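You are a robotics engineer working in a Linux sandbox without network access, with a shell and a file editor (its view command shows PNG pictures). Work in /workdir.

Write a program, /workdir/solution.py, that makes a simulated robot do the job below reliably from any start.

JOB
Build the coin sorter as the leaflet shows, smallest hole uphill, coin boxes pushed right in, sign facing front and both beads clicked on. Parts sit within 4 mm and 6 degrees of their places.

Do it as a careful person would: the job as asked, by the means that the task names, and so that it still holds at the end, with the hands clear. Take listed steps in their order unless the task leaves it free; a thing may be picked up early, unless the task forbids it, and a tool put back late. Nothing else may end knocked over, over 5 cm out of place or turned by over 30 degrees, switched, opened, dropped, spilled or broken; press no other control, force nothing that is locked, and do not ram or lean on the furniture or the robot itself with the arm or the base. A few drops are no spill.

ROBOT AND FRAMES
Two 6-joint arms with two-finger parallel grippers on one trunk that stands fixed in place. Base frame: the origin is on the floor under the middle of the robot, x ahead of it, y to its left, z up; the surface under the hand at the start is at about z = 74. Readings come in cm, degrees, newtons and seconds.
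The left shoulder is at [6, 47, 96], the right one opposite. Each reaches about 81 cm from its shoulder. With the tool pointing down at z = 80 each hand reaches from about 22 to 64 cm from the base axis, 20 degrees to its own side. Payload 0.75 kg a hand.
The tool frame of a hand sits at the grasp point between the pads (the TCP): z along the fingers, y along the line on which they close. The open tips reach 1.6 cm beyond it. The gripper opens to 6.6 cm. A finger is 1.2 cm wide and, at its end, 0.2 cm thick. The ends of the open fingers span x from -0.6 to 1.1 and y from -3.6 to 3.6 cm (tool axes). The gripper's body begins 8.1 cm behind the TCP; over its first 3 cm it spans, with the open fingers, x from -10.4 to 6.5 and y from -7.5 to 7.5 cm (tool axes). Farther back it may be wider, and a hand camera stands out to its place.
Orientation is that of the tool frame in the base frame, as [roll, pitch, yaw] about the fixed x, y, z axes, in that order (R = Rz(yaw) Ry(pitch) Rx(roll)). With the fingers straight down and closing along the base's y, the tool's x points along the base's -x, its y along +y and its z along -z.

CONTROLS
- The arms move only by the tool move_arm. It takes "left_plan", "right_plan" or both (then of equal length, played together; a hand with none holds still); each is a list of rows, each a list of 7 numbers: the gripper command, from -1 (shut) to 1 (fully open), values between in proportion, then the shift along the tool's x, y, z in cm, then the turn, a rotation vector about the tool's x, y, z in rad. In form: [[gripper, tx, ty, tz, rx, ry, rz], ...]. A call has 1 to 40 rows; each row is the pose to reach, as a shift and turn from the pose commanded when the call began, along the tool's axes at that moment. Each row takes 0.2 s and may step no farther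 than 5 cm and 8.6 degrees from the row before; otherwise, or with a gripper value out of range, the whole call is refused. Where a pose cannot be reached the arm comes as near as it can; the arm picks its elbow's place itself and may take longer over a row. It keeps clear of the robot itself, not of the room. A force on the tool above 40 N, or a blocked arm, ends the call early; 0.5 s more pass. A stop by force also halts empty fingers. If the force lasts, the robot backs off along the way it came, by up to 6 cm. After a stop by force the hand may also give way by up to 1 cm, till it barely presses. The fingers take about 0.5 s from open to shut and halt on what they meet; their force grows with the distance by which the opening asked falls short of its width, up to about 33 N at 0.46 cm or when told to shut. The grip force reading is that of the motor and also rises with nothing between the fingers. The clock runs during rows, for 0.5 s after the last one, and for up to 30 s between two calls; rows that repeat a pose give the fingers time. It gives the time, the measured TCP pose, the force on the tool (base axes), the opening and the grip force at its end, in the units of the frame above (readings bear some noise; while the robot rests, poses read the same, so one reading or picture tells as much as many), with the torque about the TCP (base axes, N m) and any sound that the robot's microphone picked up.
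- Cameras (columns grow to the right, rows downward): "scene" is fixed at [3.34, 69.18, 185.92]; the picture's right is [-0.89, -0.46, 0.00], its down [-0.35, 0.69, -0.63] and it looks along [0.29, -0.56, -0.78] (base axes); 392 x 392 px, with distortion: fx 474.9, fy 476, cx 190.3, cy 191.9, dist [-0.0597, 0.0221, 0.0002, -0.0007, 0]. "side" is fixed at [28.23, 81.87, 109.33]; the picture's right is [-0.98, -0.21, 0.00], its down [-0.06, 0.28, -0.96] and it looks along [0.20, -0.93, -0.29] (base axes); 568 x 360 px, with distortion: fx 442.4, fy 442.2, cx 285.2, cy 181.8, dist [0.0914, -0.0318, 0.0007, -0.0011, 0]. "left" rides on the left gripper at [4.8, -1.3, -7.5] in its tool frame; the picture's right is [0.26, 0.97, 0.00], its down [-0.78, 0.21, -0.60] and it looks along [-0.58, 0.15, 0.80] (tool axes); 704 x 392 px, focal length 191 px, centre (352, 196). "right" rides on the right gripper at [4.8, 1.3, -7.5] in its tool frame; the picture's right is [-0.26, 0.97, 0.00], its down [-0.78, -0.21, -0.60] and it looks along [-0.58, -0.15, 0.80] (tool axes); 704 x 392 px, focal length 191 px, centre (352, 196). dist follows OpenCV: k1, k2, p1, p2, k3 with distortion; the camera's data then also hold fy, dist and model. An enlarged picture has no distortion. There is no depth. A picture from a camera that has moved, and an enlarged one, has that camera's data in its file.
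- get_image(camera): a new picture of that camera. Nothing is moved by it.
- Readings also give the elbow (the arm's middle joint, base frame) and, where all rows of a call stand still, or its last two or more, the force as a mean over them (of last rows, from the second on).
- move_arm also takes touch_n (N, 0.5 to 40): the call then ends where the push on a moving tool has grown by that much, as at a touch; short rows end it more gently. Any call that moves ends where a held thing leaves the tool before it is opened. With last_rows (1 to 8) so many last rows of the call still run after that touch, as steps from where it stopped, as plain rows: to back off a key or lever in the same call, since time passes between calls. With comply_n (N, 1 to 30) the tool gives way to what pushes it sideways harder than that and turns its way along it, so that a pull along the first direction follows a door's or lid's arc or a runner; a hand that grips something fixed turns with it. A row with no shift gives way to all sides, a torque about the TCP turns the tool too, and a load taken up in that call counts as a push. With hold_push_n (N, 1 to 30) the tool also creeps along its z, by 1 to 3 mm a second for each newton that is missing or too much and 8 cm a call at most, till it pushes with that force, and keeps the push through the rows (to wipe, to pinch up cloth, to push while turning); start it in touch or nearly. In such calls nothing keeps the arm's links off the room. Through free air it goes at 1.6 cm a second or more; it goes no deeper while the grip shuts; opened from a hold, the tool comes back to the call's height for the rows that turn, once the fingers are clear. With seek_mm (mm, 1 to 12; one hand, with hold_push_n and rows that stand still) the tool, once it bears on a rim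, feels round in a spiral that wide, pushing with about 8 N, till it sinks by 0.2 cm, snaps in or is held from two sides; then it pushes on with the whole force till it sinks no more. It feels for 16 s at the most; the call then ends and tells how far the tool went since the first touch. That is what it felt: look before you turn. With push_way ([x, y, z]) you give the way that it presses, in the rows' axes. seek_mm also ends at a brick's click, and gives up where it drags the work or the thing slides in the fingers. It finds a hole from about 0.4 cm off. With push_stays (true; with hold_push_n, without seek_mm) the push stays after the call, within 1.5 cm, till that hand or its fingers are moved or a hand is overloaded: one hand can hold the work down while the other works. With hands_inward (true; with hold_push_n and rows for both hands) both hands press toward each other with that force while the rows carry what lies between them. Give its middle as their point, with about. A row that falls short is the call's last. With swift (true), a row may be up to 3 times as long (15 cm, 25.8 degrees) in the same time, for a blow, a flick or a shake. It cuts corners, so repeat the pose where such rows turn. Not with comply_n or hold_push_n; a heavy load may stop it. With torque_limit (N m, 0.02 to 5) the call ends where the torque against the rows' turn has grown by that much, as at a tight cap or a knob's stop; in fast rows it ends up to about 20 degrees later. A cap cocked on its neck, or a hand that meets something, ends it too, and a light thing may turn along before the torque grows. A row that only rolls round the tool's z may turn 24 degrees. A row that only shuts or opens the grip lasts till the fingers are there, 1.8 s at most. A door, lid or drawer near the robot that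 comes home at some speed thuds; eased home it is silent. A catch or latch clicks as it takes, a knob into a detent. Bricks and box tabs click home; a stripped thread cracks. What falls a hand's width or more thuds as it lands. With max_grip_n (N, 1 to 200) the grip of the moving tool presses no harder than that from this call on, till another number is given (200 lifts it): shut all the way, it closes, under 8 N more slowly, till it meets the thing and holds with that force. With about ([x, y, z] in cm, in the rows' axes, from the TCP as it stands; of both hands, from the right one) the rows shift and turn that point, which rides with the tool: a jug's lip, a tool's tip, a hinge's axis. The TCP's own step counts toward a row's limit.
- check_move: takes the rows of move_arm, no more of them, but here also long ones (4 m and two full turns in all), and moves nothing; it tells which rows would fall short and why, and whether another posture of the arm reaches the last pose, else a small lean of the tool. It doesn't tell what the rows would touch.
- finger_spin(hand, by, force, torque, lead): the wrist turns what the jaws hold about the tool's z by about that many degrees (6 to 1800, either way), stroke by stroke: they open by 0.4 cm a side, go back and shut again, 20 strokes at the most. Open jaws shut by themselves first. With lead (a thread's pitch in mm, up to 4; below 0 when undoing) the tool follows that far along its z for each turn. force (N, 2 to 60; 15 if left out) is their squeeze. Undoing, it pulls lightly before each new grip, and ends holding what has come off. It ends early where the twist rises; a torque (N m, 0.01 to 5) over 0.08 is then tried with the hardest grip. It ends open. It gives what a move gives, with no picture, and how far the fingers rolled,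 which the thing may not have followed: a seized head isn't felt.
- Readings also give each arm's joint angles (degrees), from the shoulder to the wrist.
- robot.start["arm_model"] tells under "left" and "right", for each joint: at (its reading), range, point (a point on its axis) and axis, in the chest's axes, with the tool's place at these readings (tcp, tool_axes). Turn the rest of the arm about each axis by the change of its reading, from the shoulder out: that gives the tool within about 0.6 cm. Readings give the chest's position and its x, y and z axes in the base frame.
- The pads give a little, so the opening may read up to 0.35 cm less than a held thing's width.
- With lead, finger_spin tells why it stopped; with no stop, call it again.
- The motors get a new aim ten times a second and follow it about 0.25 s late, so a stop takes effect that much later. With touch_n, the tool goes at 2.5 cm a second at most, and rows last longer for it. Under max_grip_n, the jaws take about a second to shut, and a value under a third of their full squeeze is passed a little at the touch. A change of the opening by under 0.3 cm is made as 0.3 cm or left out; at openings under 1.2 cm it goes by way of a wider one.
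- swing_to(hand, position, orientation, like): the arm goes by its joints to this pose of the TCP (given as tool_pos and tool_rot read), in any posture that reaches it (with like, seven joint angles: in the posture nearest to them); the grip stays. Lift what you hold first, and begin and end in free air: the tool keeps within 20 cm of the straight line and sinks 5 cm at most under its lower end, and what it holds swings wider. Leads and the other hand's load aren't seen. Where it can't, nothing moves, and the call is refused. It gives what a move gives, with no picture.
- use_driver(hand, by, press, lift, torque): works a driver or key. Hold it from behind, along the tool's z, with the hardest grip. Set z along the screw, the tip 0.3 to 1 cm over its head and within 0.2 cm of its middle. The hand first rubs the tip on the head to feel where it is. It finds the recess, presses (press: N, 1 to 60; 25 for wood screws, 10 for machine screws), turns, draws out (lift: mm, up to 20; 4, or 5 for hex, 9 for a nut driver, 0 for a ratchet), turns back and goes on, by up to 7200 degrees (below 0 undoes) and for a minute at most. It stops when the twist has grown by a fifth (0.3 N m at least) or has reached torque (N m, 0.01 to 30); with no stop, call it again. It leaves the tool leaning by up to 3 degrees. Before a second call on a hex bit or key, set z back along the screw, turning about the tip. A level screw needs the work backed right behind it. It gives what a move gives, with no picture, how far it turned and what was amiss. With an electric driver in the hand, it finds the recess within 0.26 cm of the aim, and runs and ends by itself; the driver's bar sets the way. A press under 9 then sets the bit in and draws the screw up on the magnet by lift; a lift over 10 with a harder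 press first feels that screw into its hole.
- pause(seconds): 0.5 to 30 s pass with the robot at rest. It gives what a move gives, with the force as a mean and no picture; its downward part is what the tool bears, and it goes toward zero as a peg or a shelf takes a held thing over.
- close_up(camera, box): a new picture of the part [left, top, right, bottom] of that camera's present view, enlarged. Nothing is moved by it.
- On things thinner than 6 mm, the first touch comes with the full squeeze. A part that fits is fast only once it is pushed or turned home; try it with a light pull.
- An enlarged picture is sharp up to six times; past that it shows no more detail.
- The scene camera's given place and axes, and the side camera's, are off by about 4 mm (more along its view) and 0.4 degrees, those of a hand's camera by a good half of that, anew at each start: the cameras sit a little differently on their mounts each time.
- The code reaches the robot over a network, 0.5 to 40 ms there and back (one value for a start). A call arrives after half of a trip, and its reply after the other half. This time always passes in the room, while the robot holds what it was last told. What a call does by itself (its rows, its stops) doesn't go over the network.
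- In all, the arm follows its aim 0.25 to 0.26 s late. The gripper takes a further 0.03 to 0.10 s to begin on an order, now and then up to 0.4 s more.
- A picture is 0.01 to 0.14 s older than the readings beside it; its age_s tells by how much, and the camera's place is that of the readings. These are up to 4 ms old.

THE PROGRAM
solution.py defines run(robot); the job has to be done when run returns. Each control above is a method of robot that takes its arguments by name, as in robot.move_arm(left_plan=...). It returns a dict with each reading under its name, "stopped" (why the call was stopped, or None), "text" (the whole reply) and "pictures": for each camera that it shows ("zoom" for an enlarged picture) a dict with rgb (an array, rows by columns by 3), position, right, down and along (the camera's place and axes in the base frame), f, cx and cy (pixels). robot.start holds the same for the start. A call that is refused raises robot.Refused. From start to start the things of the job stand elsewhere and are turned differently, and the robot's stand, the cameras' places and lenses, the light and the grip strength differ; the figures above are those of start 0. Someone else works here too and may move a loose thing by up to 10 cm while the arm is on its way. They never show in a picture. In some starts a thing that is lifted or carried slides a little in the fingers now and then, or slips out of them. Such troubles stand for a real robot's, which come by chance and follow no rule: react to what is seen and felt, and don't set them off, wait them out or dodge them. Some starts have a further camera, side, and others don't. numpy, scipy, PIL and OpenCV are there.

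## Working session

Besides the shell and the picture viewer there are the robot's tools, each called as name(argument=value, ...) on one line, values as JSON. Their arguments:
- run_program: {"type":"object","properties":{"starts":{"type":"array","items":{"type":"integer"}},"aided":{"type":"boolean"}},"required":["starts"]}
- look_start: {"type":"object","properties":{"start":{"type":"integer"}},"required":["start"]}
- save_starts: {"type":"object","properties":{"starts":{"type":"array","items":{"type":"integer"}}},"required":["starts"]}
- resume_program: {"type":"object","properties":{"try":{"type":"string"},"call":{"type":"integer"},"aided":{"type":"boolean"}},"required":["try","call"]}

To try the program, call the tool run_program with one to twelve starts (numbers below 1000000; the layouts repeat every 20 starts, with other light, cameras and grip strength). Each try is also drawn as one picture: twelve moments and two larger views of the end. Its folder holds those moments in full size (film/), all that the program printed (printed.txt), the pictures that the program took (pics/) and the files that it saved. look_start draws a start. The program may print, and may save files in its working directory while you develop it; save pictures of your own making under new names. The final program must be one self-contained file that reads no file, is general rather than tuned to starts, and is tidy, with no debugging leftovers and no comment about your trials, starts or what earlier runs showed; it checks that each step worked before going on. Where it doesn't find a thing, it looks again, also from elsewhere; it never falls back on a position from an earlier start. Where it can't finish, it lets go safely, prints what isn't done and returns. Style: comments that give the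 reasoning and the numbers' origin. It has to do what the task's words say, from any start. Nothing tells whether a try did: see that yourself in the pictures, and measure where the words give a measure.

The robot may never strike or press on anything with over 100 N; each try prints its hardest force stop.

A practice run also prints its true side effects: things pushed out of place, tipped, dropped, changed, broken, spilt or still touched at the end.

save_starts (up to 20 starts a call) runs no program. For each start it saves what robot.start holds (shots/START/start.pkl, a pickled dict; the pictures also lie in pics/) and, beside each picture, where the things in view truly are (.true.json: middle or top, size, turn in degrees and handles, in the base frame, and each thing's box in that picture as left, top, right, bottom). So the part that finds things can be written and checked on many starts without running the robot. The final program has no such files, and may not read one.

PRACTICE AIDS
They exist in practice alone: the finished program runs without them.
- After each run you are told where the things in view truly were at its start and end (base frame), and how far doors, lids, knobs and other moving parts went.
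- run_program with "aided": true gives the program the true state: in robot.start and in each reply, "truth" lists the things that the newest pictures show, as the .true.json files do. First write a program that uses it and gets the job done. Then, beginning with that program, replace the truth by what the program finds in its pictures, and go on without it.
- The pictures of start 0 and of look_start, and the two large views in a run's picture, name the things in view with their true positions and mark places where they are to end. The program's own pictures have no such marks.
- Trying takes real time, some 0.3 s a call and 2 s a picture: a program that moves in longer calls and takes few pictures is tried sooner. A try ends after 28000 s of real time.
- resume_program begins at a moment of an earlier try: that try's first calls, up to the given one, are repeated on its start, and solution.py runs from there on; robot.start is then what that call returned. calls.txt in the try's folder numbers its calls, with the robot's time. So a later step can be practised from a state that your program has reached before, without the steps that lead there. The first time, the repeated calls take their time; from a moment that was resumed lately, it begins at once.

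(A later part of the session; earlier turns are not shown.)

```bash
cd /workdir; cat src/70_work.py
```

```text
# --------------------------------------------------------------------------------------
# The work: taking a part, setting it in under the other hand's camera, and checking it.
# --------------------------------------------------------------------------------------

PEG_ROOM = 0.24                               # the radius of the sign's holes less that of the posts' pegs
ALONG_PADS = np.array([1, 0, 1, 0, 1, 0])     # the parts of a twist (tool axes) that shut fingers leave free
MISHAPS = 5                                   # so many are put up with for one part
# The fingers taper by 11 degrees, so at this lean their underside is level. It bears on the bead 2 cm from their tips.
ON_TOP = shift(z=BEAD_HEIGHT) @ turn("y", -79) @ DOWN @ shift(-1.26, 0, 0.4)


class Worker(Planner):
    # ---- taking hold

    def locate(self, arm, thing):
        """Finds, from one picture, where a hand truly is and how a thing stands on its tray or on the board."""
        support = thing.chain()[-1]
        sight = self.sight(arm, self.on(support), apply(thing.world(), thing.shape.points), 4 + 2 * arm.strangeness())
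        self.bearing(arm, support, sight)
        fit = Fit([sight], {arm.hand: slack(0.2, 0.4), thing: slack((0.08, 0.08, 0.03), 1.0)}).refine(8)
        self.report("locate " + thing.name, fit)
        arm.sighted()
        return fit

    def approach(self, arm, thing, grip, wary):
        """Brings the open fingers round a thing, looking twice on the way in. wary: mind its neighbours too."""
        for back in (2.5, 0):
            fit = self.locate(arm, thing)
            if fit.agreement([thing])[0] < 0.5 or thing in self.parts and not self.is_seen(thing, fit, 0.5):
                fit.undo()
                raise Trouble(f"the {thing.name} is not where it was")
            for other in self.on(thing.chain()[-1])[1:]:
                share, total = fit.agreement([other])
                if wary and other.loose() and total > 60 and share < 0.35:
                    raise Trouble(f"the {other.name} is not where it was")
            arm.move(thing.world() @ grip @ shift(z=-back), step=0.8, learn=0.5)
        hold = thing.world() @ grip
        arm.settle(hold, PINCH, (0.2, 0.08, 0.2), hold[:3, :3], tries=4)
        dbg("pinch miss", arm.miss(hold, PINCH) @ hold[:3, :3])
        if norm(arm.miss(hold, PINCH)) > 0.6:
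            raise Trouble(f"the hand does not get to the {thing.name}")

    def pinch(self, arm, thing, grip, how, wary=True):
        """Shuts the fingers on a thing, with the tool at a pose given in the thing's frame."""
        self.make_way(arm, [thing.world() @ grip @ shift(z=-back) for back in (0, BACK)])
        arm.set_opening(how.width + how.gap)
        self.travel(arm, thing.world() @ grip @ shift(z=-BACK))
        outside = arm.hand.world()
        try:
            self.approach(arm, thing, grip, wary)
            arm.shut(how.squeeze)
            dbg("opening", arm.opening)
            if not how.fits(arm.opening):
                raise Trouble(f"the fingers did not shut on the {thing.name}")
        except Trouble:
            arm.set_opening(how.width + how.gap)
            arm.move(outside)
            raise

    def let_go(self, arm, how):
        arm.move(arm.hand.world())   # with no push left in the joints, the hand stays put as it opens
        arm.held = None
        arm.set_opening(how.width + how.gap)
        arm.move(arm.hand.world() @ shift(z=-BACK), step=0.8)

    def shift_board(self, place):
        """Slides the empty board over the table by the socket of its right post."""
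        arm, board = self.right, self.board
        grip = grip_pose(SOCKET.points[0], SOCKET.leans[0])
        self.pinch(arm, board, grip, SOCKET)
        arm.move(place @ grip, step=0.6)
        board.local = place.copy()
        self.let_go(arm, SOCKET)
        # The trays have stayed, so they tell the board's shift from the hand's error.
        sight = self.sight(arm, [board, self.right_tray, self.left_tray])
        fit = Fit([sight], {board: slack((1, 1, 0), (0, 0, 8)), arm.hand: slack(0.3, 0.6)}).search([board])
        self.report("board moved", fit)
        if fit.agreement([board])[0] < 0.5 or norm(difference(board.local, place) / slack(1, 4)) > 1:
            raise Trouble("the board did not follow the hand")
        arm.sighted()

    def take(self, plan, part, wary):
        arm, source = plan.arm, plan.source
        part.local, part.how = source.local.copy(), plan.how
        self.make_way(arm, [source.stop() @ part.world() @ plan.grip])
        self.pinch(arm, part, plan.grip, part.how, wary)
        # The fingers centre the part between them and turn it flat against their faces.
        arm.pads.local, arm.held, arm.plan = shift(*PINCH), part, plan
        slip = to_twist(inv(arm.pads.world()) @ part.world() @ plan.grip @ shift(*PINCH))
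        part.parent, part.local = arm.pads, from_twist(slip * ALONG_PADS) @ inv(plan.grip @ shift(*PINCH))
        self.draw_out(arm, source)

    def back_off(self, arm, spot, short):
        """Takes the held part straight out of a spot, without turning it, till it is about so far short of it."""
        more = short - self.short_of(arm.held, spot)
        if more > 0.3:
            arm.move(shift(*spot.outward(more)) @ arm.hand.world(), step=0.6)

    def draw_out(self, arm, spot):
        """Takes the held part out to a spot's first stop."""
        inside = shift(*spot.outward(-self.short_of(arm.held, spot))) @ arm.hand.world()
        if any(spot.aside):
            self.back_off(arm, spot, spot.engage + HOVER / 2)
        arm.move(spot.stop() @ inside, step=0.6)

    # ---- setting in

    def stations(self, arm, part, spot, poses):
        """Where the idle hand is to watch the way in from, clear of the working hand's poses.

        One view tells depth poorly, so a second one is sought that looks from a direction as unlike as may be.
        """
        entry = shift(*spot.outward(spot.engage)) @ spot.world()
        eye, room, tip = arm.other, swept(arm, poses), apply(entry, part.how.tip)
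        details, distances = [apply(entry, point) for point in part.how.details], (30, 36, 44, 52)
        for elevations, visible in (((50, 40, 60, 30), details), ((40, 30, 50, 60), ()))[not details:]:
            first = self.station(eye, tip, arm.side * np.array([50, 65, 35, 80]), elevations, distances, 20, room, visible)
            if first is not None:
                break
        else:
            if spot.support is not self.board and spot.engage <= LYING:
                return []   # for merely laying a part on a tray, the hand's own camera will do
            raise Trouble(f"the {eye.name} hand finds no place to watch from")
        middle = apply(entry, part.shape.middle)
        taken = abs(np.arctan2(*(tip - (first @ eye.camera.local)[:3, 3])[1::-1])) / DEG
        for azimuth in sorted(range(5, 100, 10), key=lambda azimuth: -abs(azimuth - taken))[:6]:
            second = self.station(eye, middle, [arm.side * azimuth], (30, 40, 20, 55), distances, 20, room)
            if second is not None:
                dbg("stations", [(T @ eye.camera.local)[:3, 3] - tip for T in (first, second)])
                return [first, second]
        return [first]

    def watch(self, arm, part, spot, stations):
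        """Pictures of a part at its spot: the other hand's from each station, and last this hand's own.

        Gives them with the slack of all frames but the part's.
        """
        region = np.vstack([apply(T, part.shape.points) for T in (part.world(), spot.world())])
        others = [thing for thing in self.on(spot.support) if thing is not part]
        eye, counted, sights, free = arm.other, others + [part], [], {}
        for station in sorted(stations, key=lambda T: norm(difference(T, eye.hand.world()))):
            self.stand_at(eye, station)
            seen = [self.sight(eye, counted, region, 3 + 2 * eye.strangeness())]
            self.bearing(eye, spot.support, seen[0])
            seen += [self.sight(eye, counted, apply(part.world(), [point]), 4) for point in part.how.details]
            free[self.kept(eye, seen)] = slack(0.2, 0.4)
            sights += seen
        # Any touch may have tipped a post over to the other side of its socket, so each is searched for from upright.
        for post in others[1:]:
            if post.how.kind == "post":
                post.lay(post.spot)
                Fit([(*sight[:2], [post]) for sight in sights], {post: slack(*post.how.play)}).search([post], keep=1)
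        strange = arm.strangeness()
        sights.append(self.sight(arm, counted, region, 3 + 2 * strange))
        free[arm.hand] = slack(0.15 + 0.75 * strange, 0.3 + 2 * strange)
        free.update({other: slack(*other.how.play) for other in others[1:]})
        return sights, free

    def look_at_work(self, arm, part, spot, stations, doubt):
        """Fits both hands and the part in the fingers to pictures from both hands.

        doubt: 1 where the part may have moved in the fingers since it was last seen, less where it has had little cause.
        """
        if not part.how.fits(arm.opening):
            raise Trouble(f"the {part.name} is no longer between the fingers")
        sights, free = self.watch(arm, part, spot, stations)

        def fit_with(sights, free, slide, swing):
            """A part can slide and swing along the pads, but it stays flat between them."""
            flat = shift(*PINCH) @ from_twist(to_twist(shift(*-PINCH) @ arm.pads.local) * ALONG_PADS)
            return Fit(sights, {**free, arm.pads: slack((slide, 0.06, slide), (0.7, swing, 0.7))}, {arm.pads: flat})

        fit = fit_with(sights, free, 0.2 * doubt, 2 * doubt).refine(8)
        if doubt >= 1 or fit.agreement([part])[0] < 0.68:
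            # The hand may be off, or the part may have moved farther between the fingers, or both.
            fit.undo()
            moved = [(view, drawn, counted if view.camera is arm.camera else [part]) for view, drawn, counted in sights]
            for swing in (7, 20):
                rough = fit_with(moved, {arm.hand: free[arm.hand]}, 0.5, swing)
                for frames in ([arm.hand], [arm.hand, arm.pads], [arm.pads]):
                    rough.search(frames, keep=2)
                self.report("search " + part.name, rough)
                if rough.agreement([part])[0] > 0.6:
                    break
            fit = fit_with(sights, free, 0.2, 2).refine(8)
        self.report("work " + part.name, fit)
        if fit.agreement([part])[0] < 0.5:
            raise Trouble(f"the {part.name} is not seen in the fingers")
        arm.sighted()

    def leans(self):
        """How far the tips of the left and of the right post lie from over their sockets."""
        return [(apply(post.local, (0, 0, POST_LENGTH)) - post.home.local[:3, 3]) * [1, 1, 0]
                for post in self.parts if post.how.kind == "post"]

    def goal(self, part, spot, short=0.0):
        """The pose in the room of a part that is so far short of a spot, on its way in.

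        The beads and the sign go by where the posts' tips are; on its way down, the sign draws the posts upright.
        """
        target = spot.local
        if part.how.kind == "bead" and same_place(spot, part.home):
            target = shift(*self.leans()[int(target[1, 3] < 0)]) @ target
        if part.how.kind == "sign" and same_place(spot, part.home):
            left, right = np.array(self.leans()) * min(short / (spot.engage - spot.ledge), 1)
            target = nudged(target, np.r_[(left + right) / 2, 0, 0, (right - left)[0] / (2 * POST_Y)])
        return shift(*spot.outward(short)) @ spot.base.world() @ target

    def hand_at(self, arm, spot, short=0.0):
        """The hand's pose that has the held part so far short of a spot."""
        return self.goal(arm.held, spot, short) @ inv(arm.held.world()) @ arm.hand.world()

    def short_of(self, part, spot):
        """How far a part's tip still has to go."""
        tip = part.how.tip
        return (apply(part.world(), tip) - apply(self.goal(part, spot), tip)) @ spot.outward(1)

    def steady(self, arm, spot, T):
        """Brings the hand to a pose, as exactly as the held part needs it for going into a spot."""
        how = arm.held.how
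        points = apply(inv(arm.hand.world()) @ arm.held.world(), how.details or how.tip)
        arm.settle(T, points, how.within, spot.support.world()[:3, :3], tries=12)
        dbg("settled", *arm.miss(T, points) @ spot.support.world()[:3, :3], *(self.leans() if spot.ledge else ()))
        if np.abs(arm.miss(T, points)).max() > 0.7:
            raise Trouble(f"the {arm.held.name} is caught on something")

    def line_up(self, arm, spot, stations, rim, aside=np.eye(4)):
        """Looks at the held part just short of a rim that lies so far out from a spot, and sets it right over it."""
        self.back_off(arm, spot, rim + 0.4)
        arm.move(self.hand_at(arm, spot, rim + 0.5), step=0.5, learn=0.5)
        self.look_at_work(arm, arm.held, spot, stations, 0.5)
        self.steady(arm, spot, aside @ self.hand_at(arm, spot, rim + 0.25))

    def thread(self, arm, sign, spot, stations):
        """Lowers the sign over the posts' pegs, to just above their shoulders. False where it rests on a tip."""
        if self.short_of(sign, spot) > spot.engage - 0.3:
            self.line_up(arm, spot, stations, spot.engage)
        over = self.hand_at(arm, spot, spot.engage - spot.ledge + 0.3)
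        arm.move(over, step=0.35)
        dbg(" peg", arm.miss(over, PINCH))
        if self.short_of(sign, spot) > spot.engage - 0.15:
            return False
        # The holes have under 1 mm of room round the posts. If these splay, the one that leans more is pushed up.
        (_, left, _), (_, right, _) = self.leans()
        if abs(left - right) > 0.1:
            push = -np.sign(left + right) * (PEG_ROOM + abs(left - right) / 2)
            dbg(" splay", left, right, push)
            self.steady(arm, spot, shift(*push * spot.support.world()[:3, 1]) @ over)
        return True

    def enter(self, arm, part, spot, stations, aside):
        """Lines the held part up and slides it in. False where it meets a rim instead.

        The joints give way, so a part that is held up stays short of its aim, and presses with a few newtons only.
        """
        if spot.ledge and not self.thread(arm, part, spot, stations):
            return False
        rim = spot.engage - spot.ledge
        self.line_up(arm, spot, stations, rim, aside)
        for n, short in enumerate(np.linspace(max(rim - 0.5, 0), 0, int(rim / 1.4) + 1 + (rim > 0.5))):
            trail = arm.trail
            arm.move(aside @ self.hand_at(arm, spot, short), step=0.35, learn=0.4)
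            dbg(" in", round(short, 2), arm.miss(self.hand_at(arm, spot, short), apply(inv(arm.hand.world()) @ part.world(), part.how.tip)) @ spot.support.world()[:3, :3])
            allowed = short + (0.45 if n else 0.33)
            # A long way in is watched as it goes. Once in, a part that seems held up is looked at before it is drawn out.
            if rim > 4 and n % 2 == 0 and short > 0 or n and self.short_of(part, spot) > allowed:
                self.look_at_work(arm, part, spot, stations, 0.5)
            if self.short_of(part, spot) > allowed:
                arm.trail = trail   # this miss was no fault of the command
                return False
        return True

    def seat(self, arm, spot):
        """Carries the held part to a spot, sets it in, lets go and looks whether it sits."""
        part, how = arm.held, arm.held.how
        inside = self.hand_at(arm, spot)
        poses = [spot.stop() @ inside, self.hand_at(arm, spot, spot.engage), inside, inside @ shift(z=-BACK)]
        self.make_way(arm, poses)
        self.travel(arm, poses[0])
        stations = self.stations(arm, part, spot, poses)
        watched = stations if how.details else stations[:1]
        # A part that has swung in the fingers is first set straight, well short of the way in.
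        for _ in range(4):
            self.look_at_work(arm, part, spot, watched, 1)
            stop = spot.stop() @ self.hand_at(arm, spot)
            if norm(difference(stop, arm.hand.world())[3:]) < 2.5 * DEG:
                break
            arm.move(stop, step=0.5, learn=0.5)
        # Where it meets the rim, it is tried again with both views, then also a little to each side.
        crosswise = sorted(np.argsort(np.abs(spot.way))[:2], key=lambda axis: how.within[axis])
        across = (spot.support.world()[:3, :3] * how.within)[:, crosswise]
        try:
            for offsets in ((0, 0), (0, 0), (3, 0), (-3, 0), (0, 2), (0, -2), (3, 2), (-3, -2), (3, -2), (-3, 2)):
                aside = shift(*across @ offsets)
                if self.enter(arm, part, spot, watched, aside) or self.clicked(part):
                    break
                watched = stations
            else:
                raise Trouble(f"the {part.name} does not go in")
            arm.press(aside @ self.hand_at(arm, spot), -spot.outward(how.push))
            self.look_at_work(arm, part, spot, watched, 1)
            dbg("seen", tw(difference(inv(spot.support.world()) @ part.world(), spot.local)))
            if self.short_of(part, spot) > 0.3:
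                raise Trouble(f"the {part.name} does not go right in")
        except Trouble:
            if not self.clicked(part):
                if how.fits(arm.opening):
                    self.draw_out(arm, spot)
                raise
        reached = self.goal(part, spot)
        part.lay(spot)
        part.put(reached)
        self.let_go(arm, how)
        self.check(arm, part, watched)
        if how.kind == "bead" and same_place(spot, part.home) and not self.clicked(part):
            self.click_on(part)

    def clicked(self, part):
        """Whether a bead was heard to click on. It must then not be pulled at again, for its post would come along."""
        return part.how.kind == "bead" and bool(self.sounds)

    def click_on(self, part):
        """Presses on a bead, with shut fingers laid level on its top, until it is heard to click.

        Between the pads it slips before it clicks, and from under a fingertip it escapes, since the post has play.
        """
        spot = part.spot
        obstacles = self.obstacles(self.right, but=part, other_arm=False)
        cost, side, arm = min(((*self.best_side(arm, part.how, obstacles, spot, ON_TOP), arm) for arm in self.arms),
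                              key=lambda option: option[0])
        if cost == np.inf:
            raise Trouble(f"no arm can press on the {part.name}")

        def over(height):
            return pose(part.world()[:3, 3] + spot.outward(height), side.world()[:3, :3]) @ ON_TOP

        poses = [over(3), over(0)]
        dbg("click_on", arm.name, arm.joints_for(poses[1]) / DEG)
        self.make_way(arm, poses)
        arm.set_opening(0)
        self.travel(arm, poses[0])
        stations = self.stations(arm, part, spot, poses)[:1]
        self.look_at(arm, part, stations)
        for _ in range(3):
            arm.move(over(1), step=0.6, learn=0.5)
            self.look_at(arm, part, stations)
            arm.settle(over(0.3), (0, 0, 0), 0.15)
            touch = over(0)
            with suppress(Trouble):   # the robot's own stop on force may end it
                for force in range(3, 32, 2):   # push fits are said to take up to 25 N
                    arm.press(touch, -spot.outward(force))
                    dbg("press", force, tw(difference(arm.hand.world(), touch)), "force", arm.robot.last[arm.name + "_wrist_force"], arm.opening)
                    if self.clicked(part) or norm(arm.miss(touch, (0, 0, 0))) > 1.5:
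                        break
            arm.move(over(1.5), step=0.6)
            if self.clicked(part):
                return
        raise Trouble(f"the {part.name} does not click")

    def look_at(self, arm, part, stations):
        """Fits a part that has been let go to pictures from both hands. Gives the share of its edges that are seen."""
        sights, free = self.watch(arm, part, part.spot, stations)
        self.bearing(arm, part.spot.support, sights[-1])
        fit = Fit(sights, {**free, part: slack((0.08, 0.08, 0.03), 1.0)}).refine(8)
        self.report("check " + part.name, fit)
        arm.sighted()
        share = fit.agreement([part])[0]
        if share < 0.7:
            elsewhere = Fit([(*sight[:2], [part]) for sight in sights], {part: slack(0.4, 3)}).search([part])
            self.report("elsewhere " + part.name, elsewhere)
            if elsewhere.agreement()[0] < share + 0.15:
                elsewhere.undo()
            share = max(share, elsewhere.agreement()[0])
        return share

    def check(self, arm, part, stations):
        """Makes sure from pictures that a part sits in its spot, within the job's 4 mm and 6 degrees less a margin."""
        share = self.look_at(arm, part, stations)
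        off = difference(part.world(), self.goal(part, part.spot))
        off[:3] += np.cross(off[3:], part.world()[:3, :3] @ part.shape.middle)
        dbg("left at", tw(off), share)
        if share < 0.45 or norm(off[:3]) > 0.36 or norm(off[3:]) > 5 * DEG:
            raise Trouble(f"the {part.name} does not sit right")

    # ---- keeping going

    def holder(self, part):
        return next((arm for arm in self.arms if arm.held is part), None)

    def look_afresh(self, part):
        """After a mishap, finds again what may have been moved."""
        arm = self.holder(part)
        if arm and not part.how.fits(arm.opening):
            # It has slipped out, and is looked for round the nearer end of its way.
            part.lay(min(arm.plan.source, arm.plan.target, key=lambda spot: norm((spot.world() - part.world())[:3, 3])))
            self.let_go(arm, part.how)
            arm = None
        support = arm.plan.target.support if arm else part.spot.support
        if arm:
            self.find_support(arm.other, support, 3)
            self.rethink(arm)
        else:
            eye = self.left if apply(support.world(), support.shape.middle)[1] > 0 else self.right
            self.park(eye.other)
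            self.find_support(eye, support, 4)
            self.take_stock(eye, support)
            if not part.loose():
                part.lay(part.spot)
                sight = self.sight(eye, [part], apply(part.world(), part.shape.points), 5)
                fit = Fit([sight], {part: slack(0.3, 2)}).search([part])
                self.report("again " + part.name, fit)

    def bring(self, part, next_leg):
        """Carries a part leg by leg, until it is in its place or next_leg has no more to do with it."""
        self.sounds.clear()
        for mishaps in range(MISHAPS + 1):
            try:
                if mishaps:
                    self.look_afresh(part)
                while not part.done:
                    if not self.holder(part):
                        self.square_up()
                        plan = next_leg(part)
                        if plan is None:
                            return
                        dbg("==", part.name, plan.arm.name, "lean", round(np.arccos(-plan.grip[2, 2]) / DEG), apply(plan.grip, PINCH), "to", plan.target.local[:3, 3])
                        self.take(plan, part, wary=mishaps < 2)
                    arm = self.holder(part)
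                    self.seat(arm, arm.plan.target)
                    part.done = same_place(part.spot, part.home)
                    checkpoint(self)
                return
            except Trouble as trouble:
                print(f"Mishap: {trouble}.")
                part.done = self.clicked(part)
        raise Trouble(f"the {part.name} could not be brought to its place")

    def prepare(self):
        """Turns boxes the right way round while no sorter is in the hand's way, and lays the board within reach."""
        for box in self.boxes:
            self.bring(box, self.righting_leg)
        place = self.best_board_place()
        for mishaps in range(MISHAPS + 1 if place is not None else 0):
            try:
                if mishaps:
                    self.find_support(self.right, self.board, 5)
                return self.shift_board(place)
            except Trouble as trouble:
                print(f"Mishap: {trouble}.")

    def look_over(self, arm):
        """Fits the whole sorter to a picture from a hand's own side."""
        self.park(arm.other)
        middle = apply(self.board.world(), (0, 0, 8))
        station = self.station(arm, middle, -arm.side * np.array([25, 40, 10]), (25, 35, 45), (36, 42, 30), 20)
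        if station is None:
            raise Trouble(f"the {arm.name} hand finds no place to look from")
        self.stand_at(arm, station)
        things = self.on(self.board)
        for part in things[1:]:
            if part.how.kind in ("rib", "rail"):   # they fit closely, so all that they are off by counts as sway
                part.lay(part.spot)
        points = np.vstack([apply(thing.world(), thing.shape.points) for thing in things])
        sight = self.sight(arm, things, points, 3 + 2 * arm.strangeness())
        self.bearing(arm, self.board, sight)
        fit = Fit([sight], {arm.hand: slack(0.2, 0.4), **{part: slack(*part.how.play) for part in things[1:]}}).refine()
        self.report("inspect", fit)
        return fit

    def centre_rib(self):
        """Shuts the fingers on the front edge of a rib, just where it would be if it stood upright."""
        options = []
        for rib in [part for part in self.parts if part.how.kind == "rib" and part.done]:
            upright, obstacles = Spot(self.board, rib.home.local), self.obstacles(self.right, but=rib, other_arm=False)
            for arm, lean in itertools.product(self.arms, (35, 45, 55)):
                grip = grip_pose((-4.4, 0, rib.shape.points[:, 2].max() - 1.8), lean)
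                options.append((self.end_cost(arm, rib.how, obstacles, upright, grip), arm, rib, upright.world() @ grip))
        cost, arm, rib, hold = min(options, key=lambda option: option[0])
        dbg("== centre", rib.name, arm.name, "lean", cost, hold[:3, 3], self.top.sway())
        if cost == np.inf:
            raise Trouble("no arm can set the ribs upright")
        self.pinch(arm, rib, inv(rib.world()) @ hold, rib.how, wary=False)
        self.top.local = np.eye(4)
        self.let_go(arm, rib.how)

    def square_up(self):
        """Sets the ribs upright if they were last seen to lean, and looks whether they stay so."""
        for _ in range(MISHAPS):
            if self.top.upright():
                return
            try:
                self.look_over(self.right)
                if not self.top.upright():
                    self.centre_rib()
                    self.look_over(self.right)
            except Trouble as trouble:
                print(f"Mishap: {trouble}.")

    def inspect(self):
        """A last look at the sorter with each hand. A part that both pictures belie is no longer taken for done."""
        shares = {part: [] for part in self.parts}
        for arm in self.arms:
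            with suppress(Trouble):
                fit = self.look_over(arm)
                for part in self.parts:
                    share, total = fit.agreement([part])
                    shares[part] += [share] * int(total > 25)
        for part in self.parts:
            part.done = max(shares[part], default=1) > 0.4

    def assemble(self):
        for part in self.parts:
            self.bring(part, self.next_leg)
        self.inspect()
        for box in self.boxes:   # of all parts, only these can still be got at once the sorter stands
            self.bring(box, self.next_leg)
        self.square_up()

    def put_back(self, arm):
        """Frees a hand after a failure: its part goes back where it came from, or is let go just over that place."""
        part, source = arm.held, arm.plan.source
        with suppress(Trouble):
            self.seat(arm, source)
        if arm.held:
            with suppress(Trouble):
                self.travel(arm, source.stop() @ self.hand_at(arm, source))
                arm.move(self.hand_at(arm, source, source.engage), step=0.5)
            self.let_go(arm, part.how)

    def finish(self):
        for arm in self.arms:
            with suppress(Trouble):
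                if arm.held:
                    self.put_back(arm)
        for arm in self.arms:
            with suppress(Trouble):
                self.park(arm)
        undone = [part.name for part in self.parts if not part.done] + ["ribs upright"] * (not self.top.upright())
        print("Not done: " + ", ".join(undone) + "." if undone else "The coin sorter is built.")
```

```bash
cd /workdir; cat src/45_arm.py src/50_scene.py
```

```text
class Trouble(Exception):
    """A step did not go as meant; it may be tried again."""


DOWN = turn("y", 180)                 # fingers straight down, closing along y
PINCH = np.array([0.35, 0, 0.9])      # the middle of the patch on which the tapered fingers bear, in tool axes
OPENING = 6.6
STRETCH = 59.4                        # farthest wrist from the shoulder that is planned; the arm ends at 60.6

# From slow sweeps of each joint: how far it trails its command by friction, and its stiffness in N cm per rad.
FRICTION = np.array([0.14, 0.85, 0.38, 0.16, 0.18, 0.15]) * DEG
STIFFNESS = np.array([5.0, 2.1, 5.5, 2.5, 2.5, 0.5]) * 100 / DEG
# How far the joints may truly lie from their readings; together this makes the 2 to 6 degrees that are stated.
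JOINT_DOUBT = np.array([0.7, 0.8, 0.8, 2.0, 2.5, 2.0]) * DEG


def grip_pose(point, lean, yaw=0.0):
    """The tool pose that pinches a point. At yaw 0 it closes along y and points down and, by lean, along +x."""
    return shift(*point) @ turn("z", yaw) @ turn("y", -lean) @ DOWN @ shift(*-PINCH)


def axes_pose(position, *axes):
    return pose(position, Rotation.from_matrix(np.array(axes).T).as_matrix())


class Arm:
    """One arm. It keeps apart the pose that is commanded, the one that is read, and the true one (self.hand)."""

    def __init__(self, robot, name, sounds):
        self.robot, self.name, self.sounds, self.other = robot, name, sounds, None
        self.held = self.plan = None   # the part in the fingers, and where it is going
        self.side = 1 if name == "left" else -1
        start = robot.start
        self.chain = Chain(start["arm_model"][name], axes_pose(start["chest position"], *start["chest axes"]))
        self.hand = Frame(name + " hand", shape=hand_shape(-1.3 * self.side))
        self.fingers = [Frame("finger", self.hand, shape=finger_shape(side)) for side in (-1, 1)]
        self.pads = Frame("pads", self.hand, shift(*PINCH))   # what is held hangs on this frame
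        self.links = [Frame("link", shape=plain_block((-3.5, 3.5), (-3.5, 3.5), (-3, 33))) for _ in range(2)]
        self.sightings, self.weights = [], None
        self.read(start)
        picture = start["pictures"][name]
        camera = axes_pose(picture["position"], picture["right"], picture["down"], picture["along"])
        self.camera = Frame("camera", self.hand, inv(self.reading) @ camera)
        self.wide = View(picture["rgb"], picture["f"], picture["cx"], picture["cy"], self.camera)
        self.grip, self.trail, self.heading = 1.0, np.zeros(6), np.zeros(6)
        self.forget_aim()

    # ---- where the hand truly is

    def read(self, reply):
        turned = Rotation.from_euler("xyz", reply[self.name + "_tool_rot"], degrees=True)
        self.reading = pose(reply[self.name + "_tool_pos"], turned.as_matrix())
        # The joint readings are rounded to 0.1 degree, a millimetre at the hand; the tool's pose is finer.
        coarse = np.array(reply[self.name + "_joint angles"])[self.chain.live] * DEG
        fine = self.chain.solve(self.reading, coarse)
        self.q = coarse if fine is None else fine
        self.opening = reply[self.name + "_grip_width"]
        self.hand.put(nudged(self.reading, self.error(self.q)))
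        for finger, side in zip(self.fingers, (-1, 1)):
            finger.local = shift(y=side * self.opening / 2)
        joints = self.chain.forward(self.q)[2][[1, 2, 4]]
        for link, a, b in zip(self.links, joints, joints[1:]):
            link.put(pose(a, Rotation.align_vectors([b - a], [[0, 0, 1]])[0].as_matrix()))

    def kinship(self, q, J):
        """How the hand's error at posture q goes together with that at each sighting (a Gaussian process)."""
        postures, jacobians = (np.array([s[k] for s in self.sightings]) for k in (0, 1))
        alike = np.exp(-np.sum((postures - q) ** 2, 1) / (2 * 0.6 ** 2))[:, None, None]
        joints = J * JOINT_DOUBT ** 2 @ jacobians.transpose(0, 2, 1)
        return np.hstack((0.75 + 0.25 * alike) * joints + alike * np.diag(slack(0.3, 0.4) ** 2))

    def error(self, q):
        """The twist from the read to the true pose at posture q, as the sightings so far suggest."""
        return self.kinship(q, self.chain.forward(q)[1]) @ self.weights if self.sightings else np.zeros(6)

    def sighted(self):
        """Takes the hand's pose, just fitted to a picture, as true. The newest sighting is met exactly."""
        self.sightings = [s for s in self.sightings if norm(s[0] - self.q) > 8 * DEG][-30:]
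        self.sightings.append((self.q, self.chain.forward(self.q)[1], difference(self.hand.world(), self.reading)))
        noise = np.r_[np.tile(slack(0.15, 0.25), len(self.sightings) - 1), slack(0.005, 0.01)]
        K = np.vstack([self.kinship(q, J) for q, J, _ in self.sightings]) + np.diag(noise ** 2)
        self.weights = np.linalg.solve(K, np.concatenate([s[2] for s in self.sightings]))

    def strangeness(self):
        """From 0 at a posture that was sighted to 1 at one that is 30 degrees or more from all of them."""
        return min([norm(s[0] - self.q) / (30 * DEG) for s in self.sightings] + [1])

    def true_pose(self, q):
        return nudged(self.chain.forward(q)[0], self.error(q))

    def joints_for(self, T, near=None):
        """The joint readings at which the hand is truly at T, or None."""
        q = self.chain.posture(T) if near is None else near
        for _ in range(2):
            q = None if q is None else self.chain.solve(nudged(T, -self.error(q)), q)
        return q

    # ---- moving

    def friction_and_sag(self, q):
        """The shoulder's friction and sag grow with the hand's distance from it (measured at 30 and 52 cm)."""
        beyond = norm((self.chain.forward(q)[0][:3, 3] - self.chain.shoulder)[:2]) - 30
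        shoulder = np.array([0, DEG, 0, 0, 0, 0])
        return FRICTION + 0.014 * beyond * shoulder, -(0.5 + 0.02 * beyond) * shoulder

    def forget_aim(self):
        """At the start and after a stop, the commanded pose is only known to be one that holds the arm here."""
        self.aim_q = self.q + self.friction_and_sag(self.q)[1]
        self.aim, self.trail = self.chain.forward(self.aim_q)[0], np.zeros(6)

    def send(self, poses, **options):
        """Plays commanded poses as rows, with further rows between them where a step would be too long."""
        steps, last = [], self.aim
        for T in poses:
            gap = difference(T, last)
            count = int(max(norm(gap[:3]) / 4.5, norm(gap[3:]) / (7.5 * DEG))) + 1
            steps += [nudged(last, gap * k / count) for k in range(1, count + 1)]
            last = T
        for first in range(0, len(steps), 20):   # 20 rows turn by 150 degrees at most, so their vectors stay unique
            rows = [[self.grip, *to_twist(inv(self.aim) @ T).tolist()] for T in steps[first:first + 20]]
            try:
                reply = self.robot.move_arm(**{self.name + "_plan": rows}, **options)
            except self.robot.Refused as refusal:
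                raise Trouble(f"a move was refused: {refusal}") from refusal
            self.aim = steps[first:first + 20][-1]
            self.read(reply)
            self.other.read(reply)
            self.sounds.update(sound for sound in ("snap", "click") if sound in reply["text"])
            if reply["stopped"]:
                self.forget_aim()
                raise Trouble(f"the {self.name} arm was stopped: {reply['stopped']}")

    def follow(self, path, learn=0.0):
        """Goes through joint readings, each joint being led by its friction in the way that it is to move.

        learn: how much of the miss at the end is put down to the command; only for moves through free air.
        """
        poses, reached = [], self.q
        for n, q in enumerate(path):
            friction, sag = self.friction_and_sag(q)
            moves = np.abs(q - reached) > 0.04 * DEG
            self.heading = np.where(moves, np.sign(q - reached), 0.6 * np.sign(self.heading))
            lead = sag + self.trail + friction * self.heading
            if n == 0:   # the friction is taken up before anything is to move
                poses.append(self.chain.forward(reached + lead)[0])
            reached = np.where(moves, q, reached)
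            self.aim_q = q + lead
            poses.append(self.chain.forward(self.aim_q)[0])
        self.send(poses + poses[-1:])
        miss = path[-1] - self.q
        self.trail = self.trail + learn * np.where((np.abs(self.heading) == 1) | (np.abs(miss) > 0.1 * DEG), miss, 0)

    def press(self, T, force):
        """Bears on something at the true pose T with a force (N, base axes).

        The joints are springs of unlike stiffness, so a command that is merely too deep would also push sideways.
        Each joint is instead wound up by just its share of the force.
        """
        q = self.line(T, 5)[-1]
        friction, sag = self.friction_and_sag(q)
        wound = self.chain.forward(q)[1][:3].T @ force / STIFFNESS
        aim = q + sag + self.trail + wound + np.clip(3 * wound, -friction, friction)
        poses = [self.chain.forward(self.aim_q + share * (aim - self.aim_q))[0] for share in (0.33, 0.67, 1, 1)]
        self.aim_q = aim
        self.send(poses)

    def line(self, T, step, start=None):
        """Joint readings along the straight line from the hand's true pose to T."""
        start, q, path = self.hand.world() if start is None else start, self.q, []
        gap = difference(T, start)
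        count = int(max(norm(gap[:3]), norm(gap[3:]) * 25) / step) + 1
        for k in range(1, count + 1):
            q = self.joints_for(nudged(start, gap * k / count), q)
            if q is None:
                raise Trouble(f"the {self.name} arm cannot reach")
            path.append(q)
        return path

    def move(self, T, step=1.0, **how):
        self.follow(self.line(T, step), **how)

    def miss(self, T, point):
        """How far a point (tool axes) lies from where the hand's pose T would put it, along the base axes."""
        return apply(self.hand.world(), point) - apply(T, point)

    def settle(self, T, point, within, axes=np.eye(3), tries=8):
        """Brings a point (tool axes) to where the pose T puts it, within so much along each of the axes' columns.

        A move lands with a scatter of about half a millimetre, so it is repeated until one lands well.
        """
        for _ in range(tries):
            if (np.all(np.abs(self.miss(T, point) @ axes) < within)
                    and norm(difference(T, self.hand.world())[3:]) < 0.6 * DEG):
                return
            self.move(T, learn=0.45)

    def set_opening(self, width, **options):
        self.grip = float(np.clip(2 * width / OPENING - 1, -1, 1))
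        self.send([self.aim] * 2, **options)

    def shut(self, squeeze):
        self.set_opening(0, max_grip_n=squeeze)
        for _ in range(4):   # under a limit the fingers shut slowly
            before = self.opening
            self.send([self.aim])
            if abs(self.opening - before) < 0.03:
                break

    # ---- looking

    def picture(self, points=None, margin=0.0):
        """A picture from the hand's camera: the whole, or enlarged round some points with a margin in cm."""
        size = np.array([self.wide.width, self.wide.height])
        if points is not None:
            seen = apply(inv(self.camera.world()), points)
            pixels, rim = self.wide.project(seen), margin * self.wide.f / np.maximum(seen[:, 2:], 3)
            low, high = np.clip((pixels - rim).min(0), 0, size), np.clip((pixels + rim).max(0), 0, size)
            share = max(np.max((high - low) / size), 1 / 6)   # there is no more detail past six times
        if points is None or share > 0.8:
            picture = self.robot.get_image(camera=self.name)["pictures"][self.name]
        else:
            corner = np.clip((low + high - share * size) / 2, 0, size - share * size)
            box = np.r_[corner, corner + share * size].astype(int).tolist()
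            picture = self.robot.close_up(camera=self.name, box=box)["pictures"]["zoom"]
        return View(picture["rgb"], picture["f"], picture["cx"], picture["cy"], self.camera)

    def find_camera(self):
        """The camera sits some millimetres off its stated place; the outline of the fingers tells how.

        At a single opening, a finger's inner edge can pass for its outline, so three are fitted together.
        """
        sights = []
        for width in (1.6, 4.0, OPENING):
            self.set_opening(width)
            fingers = [Frame("finger", self.hand, finger.local, finger.shape) for finger in self.fingers]
            sights.append((self.picture(), fingers, fingers))
        stated = self.camera.local.copy()
        fit = Fit(sights, {self.camera: slack(0.25, 0.25)}).search([self.camera], keep=6)
        dbg("camera", tw(difference(self.camera.local, stated)), fit.agreement())
        if fit.agreement()[0] < 0.7:
            self.camera.local = stated
        return fit.agreement()[0] >= 0.7
# --------------------------------------------------------------------------------------
# The table with all that is on it: keeping clear of it, and finding it in pictures.
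# --------------------------------------------------------------------------------------


class Obstacles:
    """The boxes round some frames' shapes, for distances to points."""

    def __init__(self, frames, wide_berth=()):
        boxes = [(frame.world(), low, high) for frame in frames for low, high in frame.shape.bounds]
        boxes += [(frame.world(), low - 1.5, high + 1.5) for frame in wide_berth for low, high in frame.shape.bounds]
        self.axes = np.array([T[:3, :3] for T, _, _ in boxes])
        self.middles = np.array([apply(T, (low + high) / 2) for T, low, high in boxes])
        self.halves = np.array([(high - low) / 2 for _, low, high in boxes])

    def distances(self, points, which=slice(None)):
        beyond = np.abs((points - self.middles[which, None]) @ self.axes[which]) - self.halves[which, None]
        return norm(np.maximum(beyond, 0), axis=2) + np.minimum(beyond.max(2), 0)

    def clearance(self, points, enough=4.0):
        middle = (points.min(0) + points.max(0)) / 2
        near = self.distances(middle[None])[:, 0] < norm(points - middle, axis=1).max() + enough
        return min(self.distances(points, near).min(), enough) if near.any() else enough


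def finger_skin(arm, opening):
    return np.vstack([f.shape.skin + [0, side * opening / 2, 0] for f, side in zip(arm.fingers, (-1, 1))])


def swept(arm, poses):
    """The room that a hand takes up at some poses."""
    return Obstacles([Frame("hand", None, T @ inv(arm.hand.world()) @ frame.world(), frame.shape)
                      for T in poses for frame in (arm.hand, *arm.fingers)])


def watching_pose(target, azimuth, elevation, distance, ahead):
    """The tool pose whose camera sees a target in the given direction, 'ahead' degrees ahead of the fingers' axis."""
    way = apply(turn("z", azimuth) @ turn("y", elevation), (1, 0, 0))
< truncated lines 281-324 >
...ch")
        obstacles, start = self.obstacles(arm), arm.hand.world()
        skins = [arm.hand.shape.skin, finger_skin(arm, arm.opening)]
        if arm.held:
            skins.append(apply(inv(start) @ arm.held.world(), arm.held.shape.skin))
        skin = np.vstack(skins)
        ends = [(apply(T, skin), obstacles.clearance(apply(T, skin))) for T in (start, goal)]

        def length(a, b):
            return 45 * norm((a - b)[:3]) + 20 * norm((a - b)[3:])   # about the hand's way in cm

        def shortfall(a, b):
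            """3 cm of room are wanted, except near the ends, where there may not be so much."""
            worst = 0
            for q in np.linspace(a, b, int(length(a, b) / 2.5) + 2):
                points = apply(arm.true_pose(q), skin)
                wanted = min([3.0] + [room - 0.3 + 0.2 * norm(points - at, axis=1).max() for at, room in ends])
                worst = max(worst, wanted - obstacles.clearance(points))
            return worst

        def waypoints(T, q):
            inward = np.r_[(arm.chain.shoulder - T[:3, 3])[:2], 0]
            found = [(q, 0)]
            for up, back in ((4, 0), (9, 0), (3, 8), (9, 6), (15, 3), (15, 12), (21, 8), (21, 18)):
                above = shift(*(back * inward / norm(inward) + [0, 0, up])) @ T
                via = arm.joints_for(above, q) if arm.chain.stretch(above) < STRETCH else None
                if arm.chain.easy(via):
                    found.append((via, shortfall(q, via)))
            return found

        best = shortfall(arm.q, end), [end]
        if best[0] > 0:
            routes = itertools.product(waypoints(start, arm.q), waypoints(goal, end))
            for (a, bad_a), (b, bad_b) in sorted(routes, key=lambda r: length(arm.q, r[0][0]) + length(
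                    r[0][0], r[1][0]) + length(r[1][0], end)):
                if max(bad_a, bad_b) < best[0]:
                    best = min(best, (max(bad_a, bad_b, shortfall(a, b)), [a, b, end]), key=lambda found: found[0])
        if best[0] > 1 and may_ask and not arm.other.held:
            self.park(arm.other, may_ask=False)
            return self.travel(arm, goal, may_ask=False)
        if best[0] > 2:
            raise Trouble(f"the {arm.name} arm finds no free way")
        # Each leg starts and ends slowly, since the arm follows a quarter of a second late and would cut corners.
        path = []
        for a, b in zip([arm.q] + best[1], best[1]):
            if length(a, b) > 0:
                count = int(length(a, b) / 2.6) + 3
                path += [a + (b - a) * (1 - np.cos(np.pi * k / count)) / 2 for k in range(1, count + 1)]
        arm.follow(path or [end], learn=0.8)

    def park(self, arm, may_ask=True):
        """Takes a hand back toward its shoulder, high above its tray."""
        self.travel(arm, grip_pose((34, 33 * arm.side, TABLE + 27), 15, -10 * arm.side), may_ask)

    def make_way(self, arm, poses):
        """Parks the other hand if it is near any of this hand's coming poses."""
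        other = arm.other
        skin = apply(other.hand.world(), np.vstack([other.hand.shape.skin, finger_skin(other, other.opening)]))
        if swept(arm, poses).clearance(skin, 6) < 6:
            self.park(other)

    def station(self, arm, target, azimuths, elevations, distances, ahead, keep_off=None, visible=()):
        """The first pose with a view of the target that a hand can take with room to spare, or None.

        keep_off: the room that the other hand is going to need. visible: points that nothing may hide.
        """
        obstacles, things = self.obstacles(arm), self.obstacles(arm.other, other_arm=False)
        skin = np.vstack([arm.hand.shape.skin, finger_skin(arm, OPENING)])
        for distance, elevation, azimuth in itertools.product(distances, elevations, azimuths):
            T = watching_pose(target, azimuth, elevation, distance, ahead)
            points, lens = apply(T, skin), (T @ arm.camera.local)[:3, 3]
            rays = [point + np.arange(2, distance)[:, None] * (lens - point) / distance for point in visible]
            if (arm.chain.stretch(T) < STRETCH - 2 and obstacles.clearance(points) >= 4
                    and (keep_off is None or keep_off.clearance(points, 7) >= 7)
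                    and all(things.clearance(ray) > 0.5 and keep_off.clearance(ray) > 0.3 for ray in rays)
                    and arm.chain.easy(arm.joints_for(T))):
                return T
        return None

    def stand_at(self, arm, station):
        if norm(difference(station, arm.hand.world()) / slack(2, 5)) > 1:
            self.travel(arm, station)
        if not arm.held and arm.grip < 1:
            arm.set_opening(OPENING)

    # ---- looking

    def sight(self, arm, counted, points=None, margin=0.0):
        """A new picture, with all that may hide things in it and the things whose edges count."""
        drawn = self.things() + arm.fingers + [arm.other.hand, *arm.other.fingers, *arm.other.links]
        return arm.picture(points, margin), drawn, counted

    def kept(self, arm, sights):
        """Hangs a hand's sights on a stand-in for it, so that the hand may move on. Gives the stand-in."""
        stand_in = Frame("stand-in", None, arm.hand.world())
        for view, drawn, _ in sights:
            view.camera = Frame("camera", stand_in, arm.camera.local)
            drawn[:] = [Frame(f.name, stand_in, f.local, f.shape) if f in arm.fingers else f for f in drawn]
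        return stand_in

    def sways(self, support, sight):
        """The slack of the top and guesses at its sway, if a picture of a support shows both the top and the board.

        The top fills most of a picture, so a fit may also have followed it and taken the board along by mistake.
        """
        view, drawn, _ = sight
        if not any(part.parent is self.top for part in self.on(support)):
            return {}, []
        view.render(drawn)
        if view.edge_points(self.board).weight.sum() < 40:
            return {}, []
        steps = [sway - self.top.sway() for sway in (-SWAY, 0, SWAY) if abs(sway - self.top.sway()) > 0.2]
        guesses = [{self.top: self.top.local @ shift(y=step), support: support.local @ shift(y=-back)}
                   for step in steps for back in (0, step)]
        return {self.top: slack((0, SWAY / 2, 0), 0)}, guesses

    def bearing(self, arm, support, sight):
        """Finds a hand's true pose from its picture of a tray or the board with what stands on it."""
        strange, things = arm.strangeness(), self.on(support)
        sights = [(*sight[:2], things)]
        # A hand that has stood still since it was last sighted is where it was; any change is then the support's.
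        hand = slack(0.2 + 0.7 * strange, 0.4 + 2 * strange) if strange > 0.02 else slack(0.06, 0.12)

        def borne_out(fit):
            """The share of the edges that are seen, leaving out the loose part that fits worst: it may be gone."""
            loose = [[thing for thing in things if thing is not part] for part in things[1:] if part.loose()]
            return max(fit.agreement(some)[0] for some in [things] + loose)

        # The trays and the board lie loose, and each part that is drawn out or set in may shift them a little.
        top, sways = self.sways(support, sight)
        fit = Fit(sights, {arm.hand: hand, support: slack((0.15, 0.15, 0), (0, 0, 0.4)), **top})
        if strange > 0.3 or borne_out(fit.best_of(sways)) < 0.68:
            fit.undo()
            fit.best_of(sways + fit.guesses([arm.hand, *top]))
        share = borne_out(fit)
        if fit.agreement()[1] > 150 and (share < 0.6 or fit.surprise() > 25):
            # That explains the picture badly: something may have given the support a shove.
            self.report("bearing doubtful", fit)
            found = fit.poses()
            fit.undo()
            shoved = Fit(sights, {arm.hand: hand, support: slack((1.5, 1.5, 0), (0, 0, 5)), **top})
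            if borne_out(shoved.search([support, arm.hand, *top], count=5000)) > share - 0.02:
                fit = shoved
            else:
                adopt(found)
        self.report("bearing", fit)
        if borne_out(fit) < 0.52 or fit.agreement()[1] < 40 or fit.surprise() > 25:
            fit.undo()
            raise Trouble(f"the {support.name} is not where it was")
        arm.sighted()

    def overviews(self, arm, middle):
        """Takes a hand to one view of a place on the table after another, yielding at each."""
        outward = np.arctan2(*(middle - arm.chain.shoulder)[1::-1]) / DEG
        for azimuth, elevation, distance in ((0.5, 58, 36), (1, 50, 42), (0, 68, 40), (0.5, 45, 34)):
            azimuths = azimuth * outward * np.array([1, 0.5, 1.5])
            station = self.station(arm, middle, azimuths, (elevation, elevation + 8), [distance], 14)
            if station is not None:
                self.stand_at(arm, station)
                yield

    def find_support(self, arm, support, spread, turned=5):
        """Searches the table for a tray or the board, within about so many cm and degrees of where it is taken to be."""
        things = self.on(support)
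        for _ in self.overviews(arm, apply(support.world(), support.shape.middle)):
            sight = arm.picture(), things + arm.fingers, things
            doubt, finds = 0.4 + 0.6 * arm.strangeness(), []
            free = {support: slack((spread, spread, 0), (0, 0, turned)), arm.hand: slack(doubt, 2.4 * doubt),
                    **self.sways(support, sight)[0]}
            before = {frame: frame.local for frame in free}
            # A search goes by the edges that are in view from where it starts, so it is started from several places.
            for x, y in itertools.product((0, -spread, spread), repeat=2):
                adopt({**before, support: shift(x, y) @ before[support]})
                fit = Fit([sight], free).search([support, arm.hand], count=8000, keep=5)
                self.report("find " + support.name, fit)
                share, total = fit.agreement()
                finds.append((share * (total > 100), fit.poses()))
                if finds[-1][0] > 0.72:
                    break
            share, found = max(finds, key=lambda find: find[0])
            if share > 0.55:   # a right fit shows 0.7 to 0.9 of its edges, a wrong one about 0.4
                adopt(found)
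                return arm.sighted()
            adopt(before)
        raise Trouble(f"the {support.name} was not found")

    def is_seen(self, part, fit, least):
        """Whether a fit's last picture shows at least such a share of a part's edges and, on a tray, its colour."""
        share, total = fit.agreement([part])
        coloured = not (part.paint and part.loose()) or fit.sights[-1][0].paint_of(part) == part.paint
        return bool(share >= least and total > 8 and coloured)

    def way_round(self, part, fit):
        """Whether what tells a part's front from its back is where a fit has it; None if that is not in view."""
        if part.how.kind == "sign":
            front, back = (fit.sights[-1][0].lettered(part, face) for face in ("front", "back"))
            return front if back is None else not back
        share, total = fit.agreement([part], {"box": "wood", "ramp": "dark"}.get(part.how.kind))   # the tab, the holes
        dbg("   mark", part.name, round(share, 2), round(total))
        return bool(share > 0.5) if total > 15 else None

    def lies_there(self, arm, part):
        """Whether a picture bears out how a loose part is taken to lie; None if it does not show which way round."""
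        sight = self.sight(arm, self.on(part.parent), apply(part.world(), part.shape.points), 5)
        fit = Fit([sight], {arm.hand: slack(0.2, 0.4), part: slack((0.2, 0.2, 0.03), (0.5, 0.5, 2))}).refine(8)
        self.report("stock " + part.name, fit)
        verdict = self.is_seen(part, fit, 0.62) and self.way_round(part, fit)
        fit.undo()
        return verdict

    def search_round(self, part, sight):
        """Searches a picture for a loose part, turned in any way and moved by up to the 10 cm that are stated."""
        others = Obstacles([other for other in self.on(part.parent)[1:] if other is not part])
        before, middle, finds = part.local, part.shape.middle, []

        def plausible():
            body = apply(part.world(), np.vstack([part.shape.skin, middle]))
            return (self.is_seen(part, fit, 0.55) and others.clearance(body) > -0.3
                    and self.way_round(part, fit) is not False)

        for angle in range(0, 360 // len(part.how.turns), 30):
            part.local = before @ shift(*middle) @ turn("z", angle) @ shift(*-middle)
            fit = Fit([sight], {part: slack((5, 5, 0.05), (0.3, 0.3, 12))})
            share, total = fit.search([part], plausible, count=12000, keep=10).agreement()
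            self.report("find %s %d" % (part.name, angle), fit)
            if plausible():
                finds.append(((self.way_round(part, fit) is True, (share - 0.25) * total), part.local))
        part.lay(replace(part.spot, local=max(finds, key=lambda find: find[0])[1] if finds else before))
        return bool(finds)

    def find_loose(self, arm, part):
        """Looks for a part that lay on a tray, from one place after another."""
        for _ in self.overviews(arm, apply(part.world(), part.shape.middle)):
            sight = self.sight(arm, [part], apply(part.world(), part.shape.points), 11)
            self.bearing(arm, part.parent, sight)
            if self.lies_there(arm, part) or self.search_round(part, sight):
                return
        raise Trouble(f"the {part.name} was not found")

    def take_stock(self, arm, tray):
        """Sees how each loose part lies on a tray that the hand has just found, and searches for those in doubt."""
        for part in [part for part in self.on(tray)[1:] if part.loose() and not self.lies_there(arm, part)]:
            with suppress(Trouble):   # it may be hidden by a neighbour, and is looked for again when its turn comes
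                self.find_loose(arm, part)

    def survey(self):
        for arm in self.arms:
            raised = shift(z=max(0, TABLE + 28 - arm.hand.world()[2, 3])) @ arm.hand.world()   # well above the posts
            if arm.chain.stretch(raised) < STRETCH:
                arm.move(raised, step=2, learn=0.8)
            if not (arm.find_camera() or arm.find_camera()):
                print(f"The {arm.name} camera does not show its fingers well; going by its stated place.")
        # Both arms see the board, which ties together what each finds on its own side.
        self.find_support(self.right, self.right_tray, 7)
        self.take_stock(self.right, self.right_tray)
        self.find_support(self.right, self.board, 7)
        self.find_support(self.left, self.board, 0.3, 0.7)
        self.find_support(self.left, self.left_tray, 7)
        self.take_stock(self.left, self.left_tray)
```

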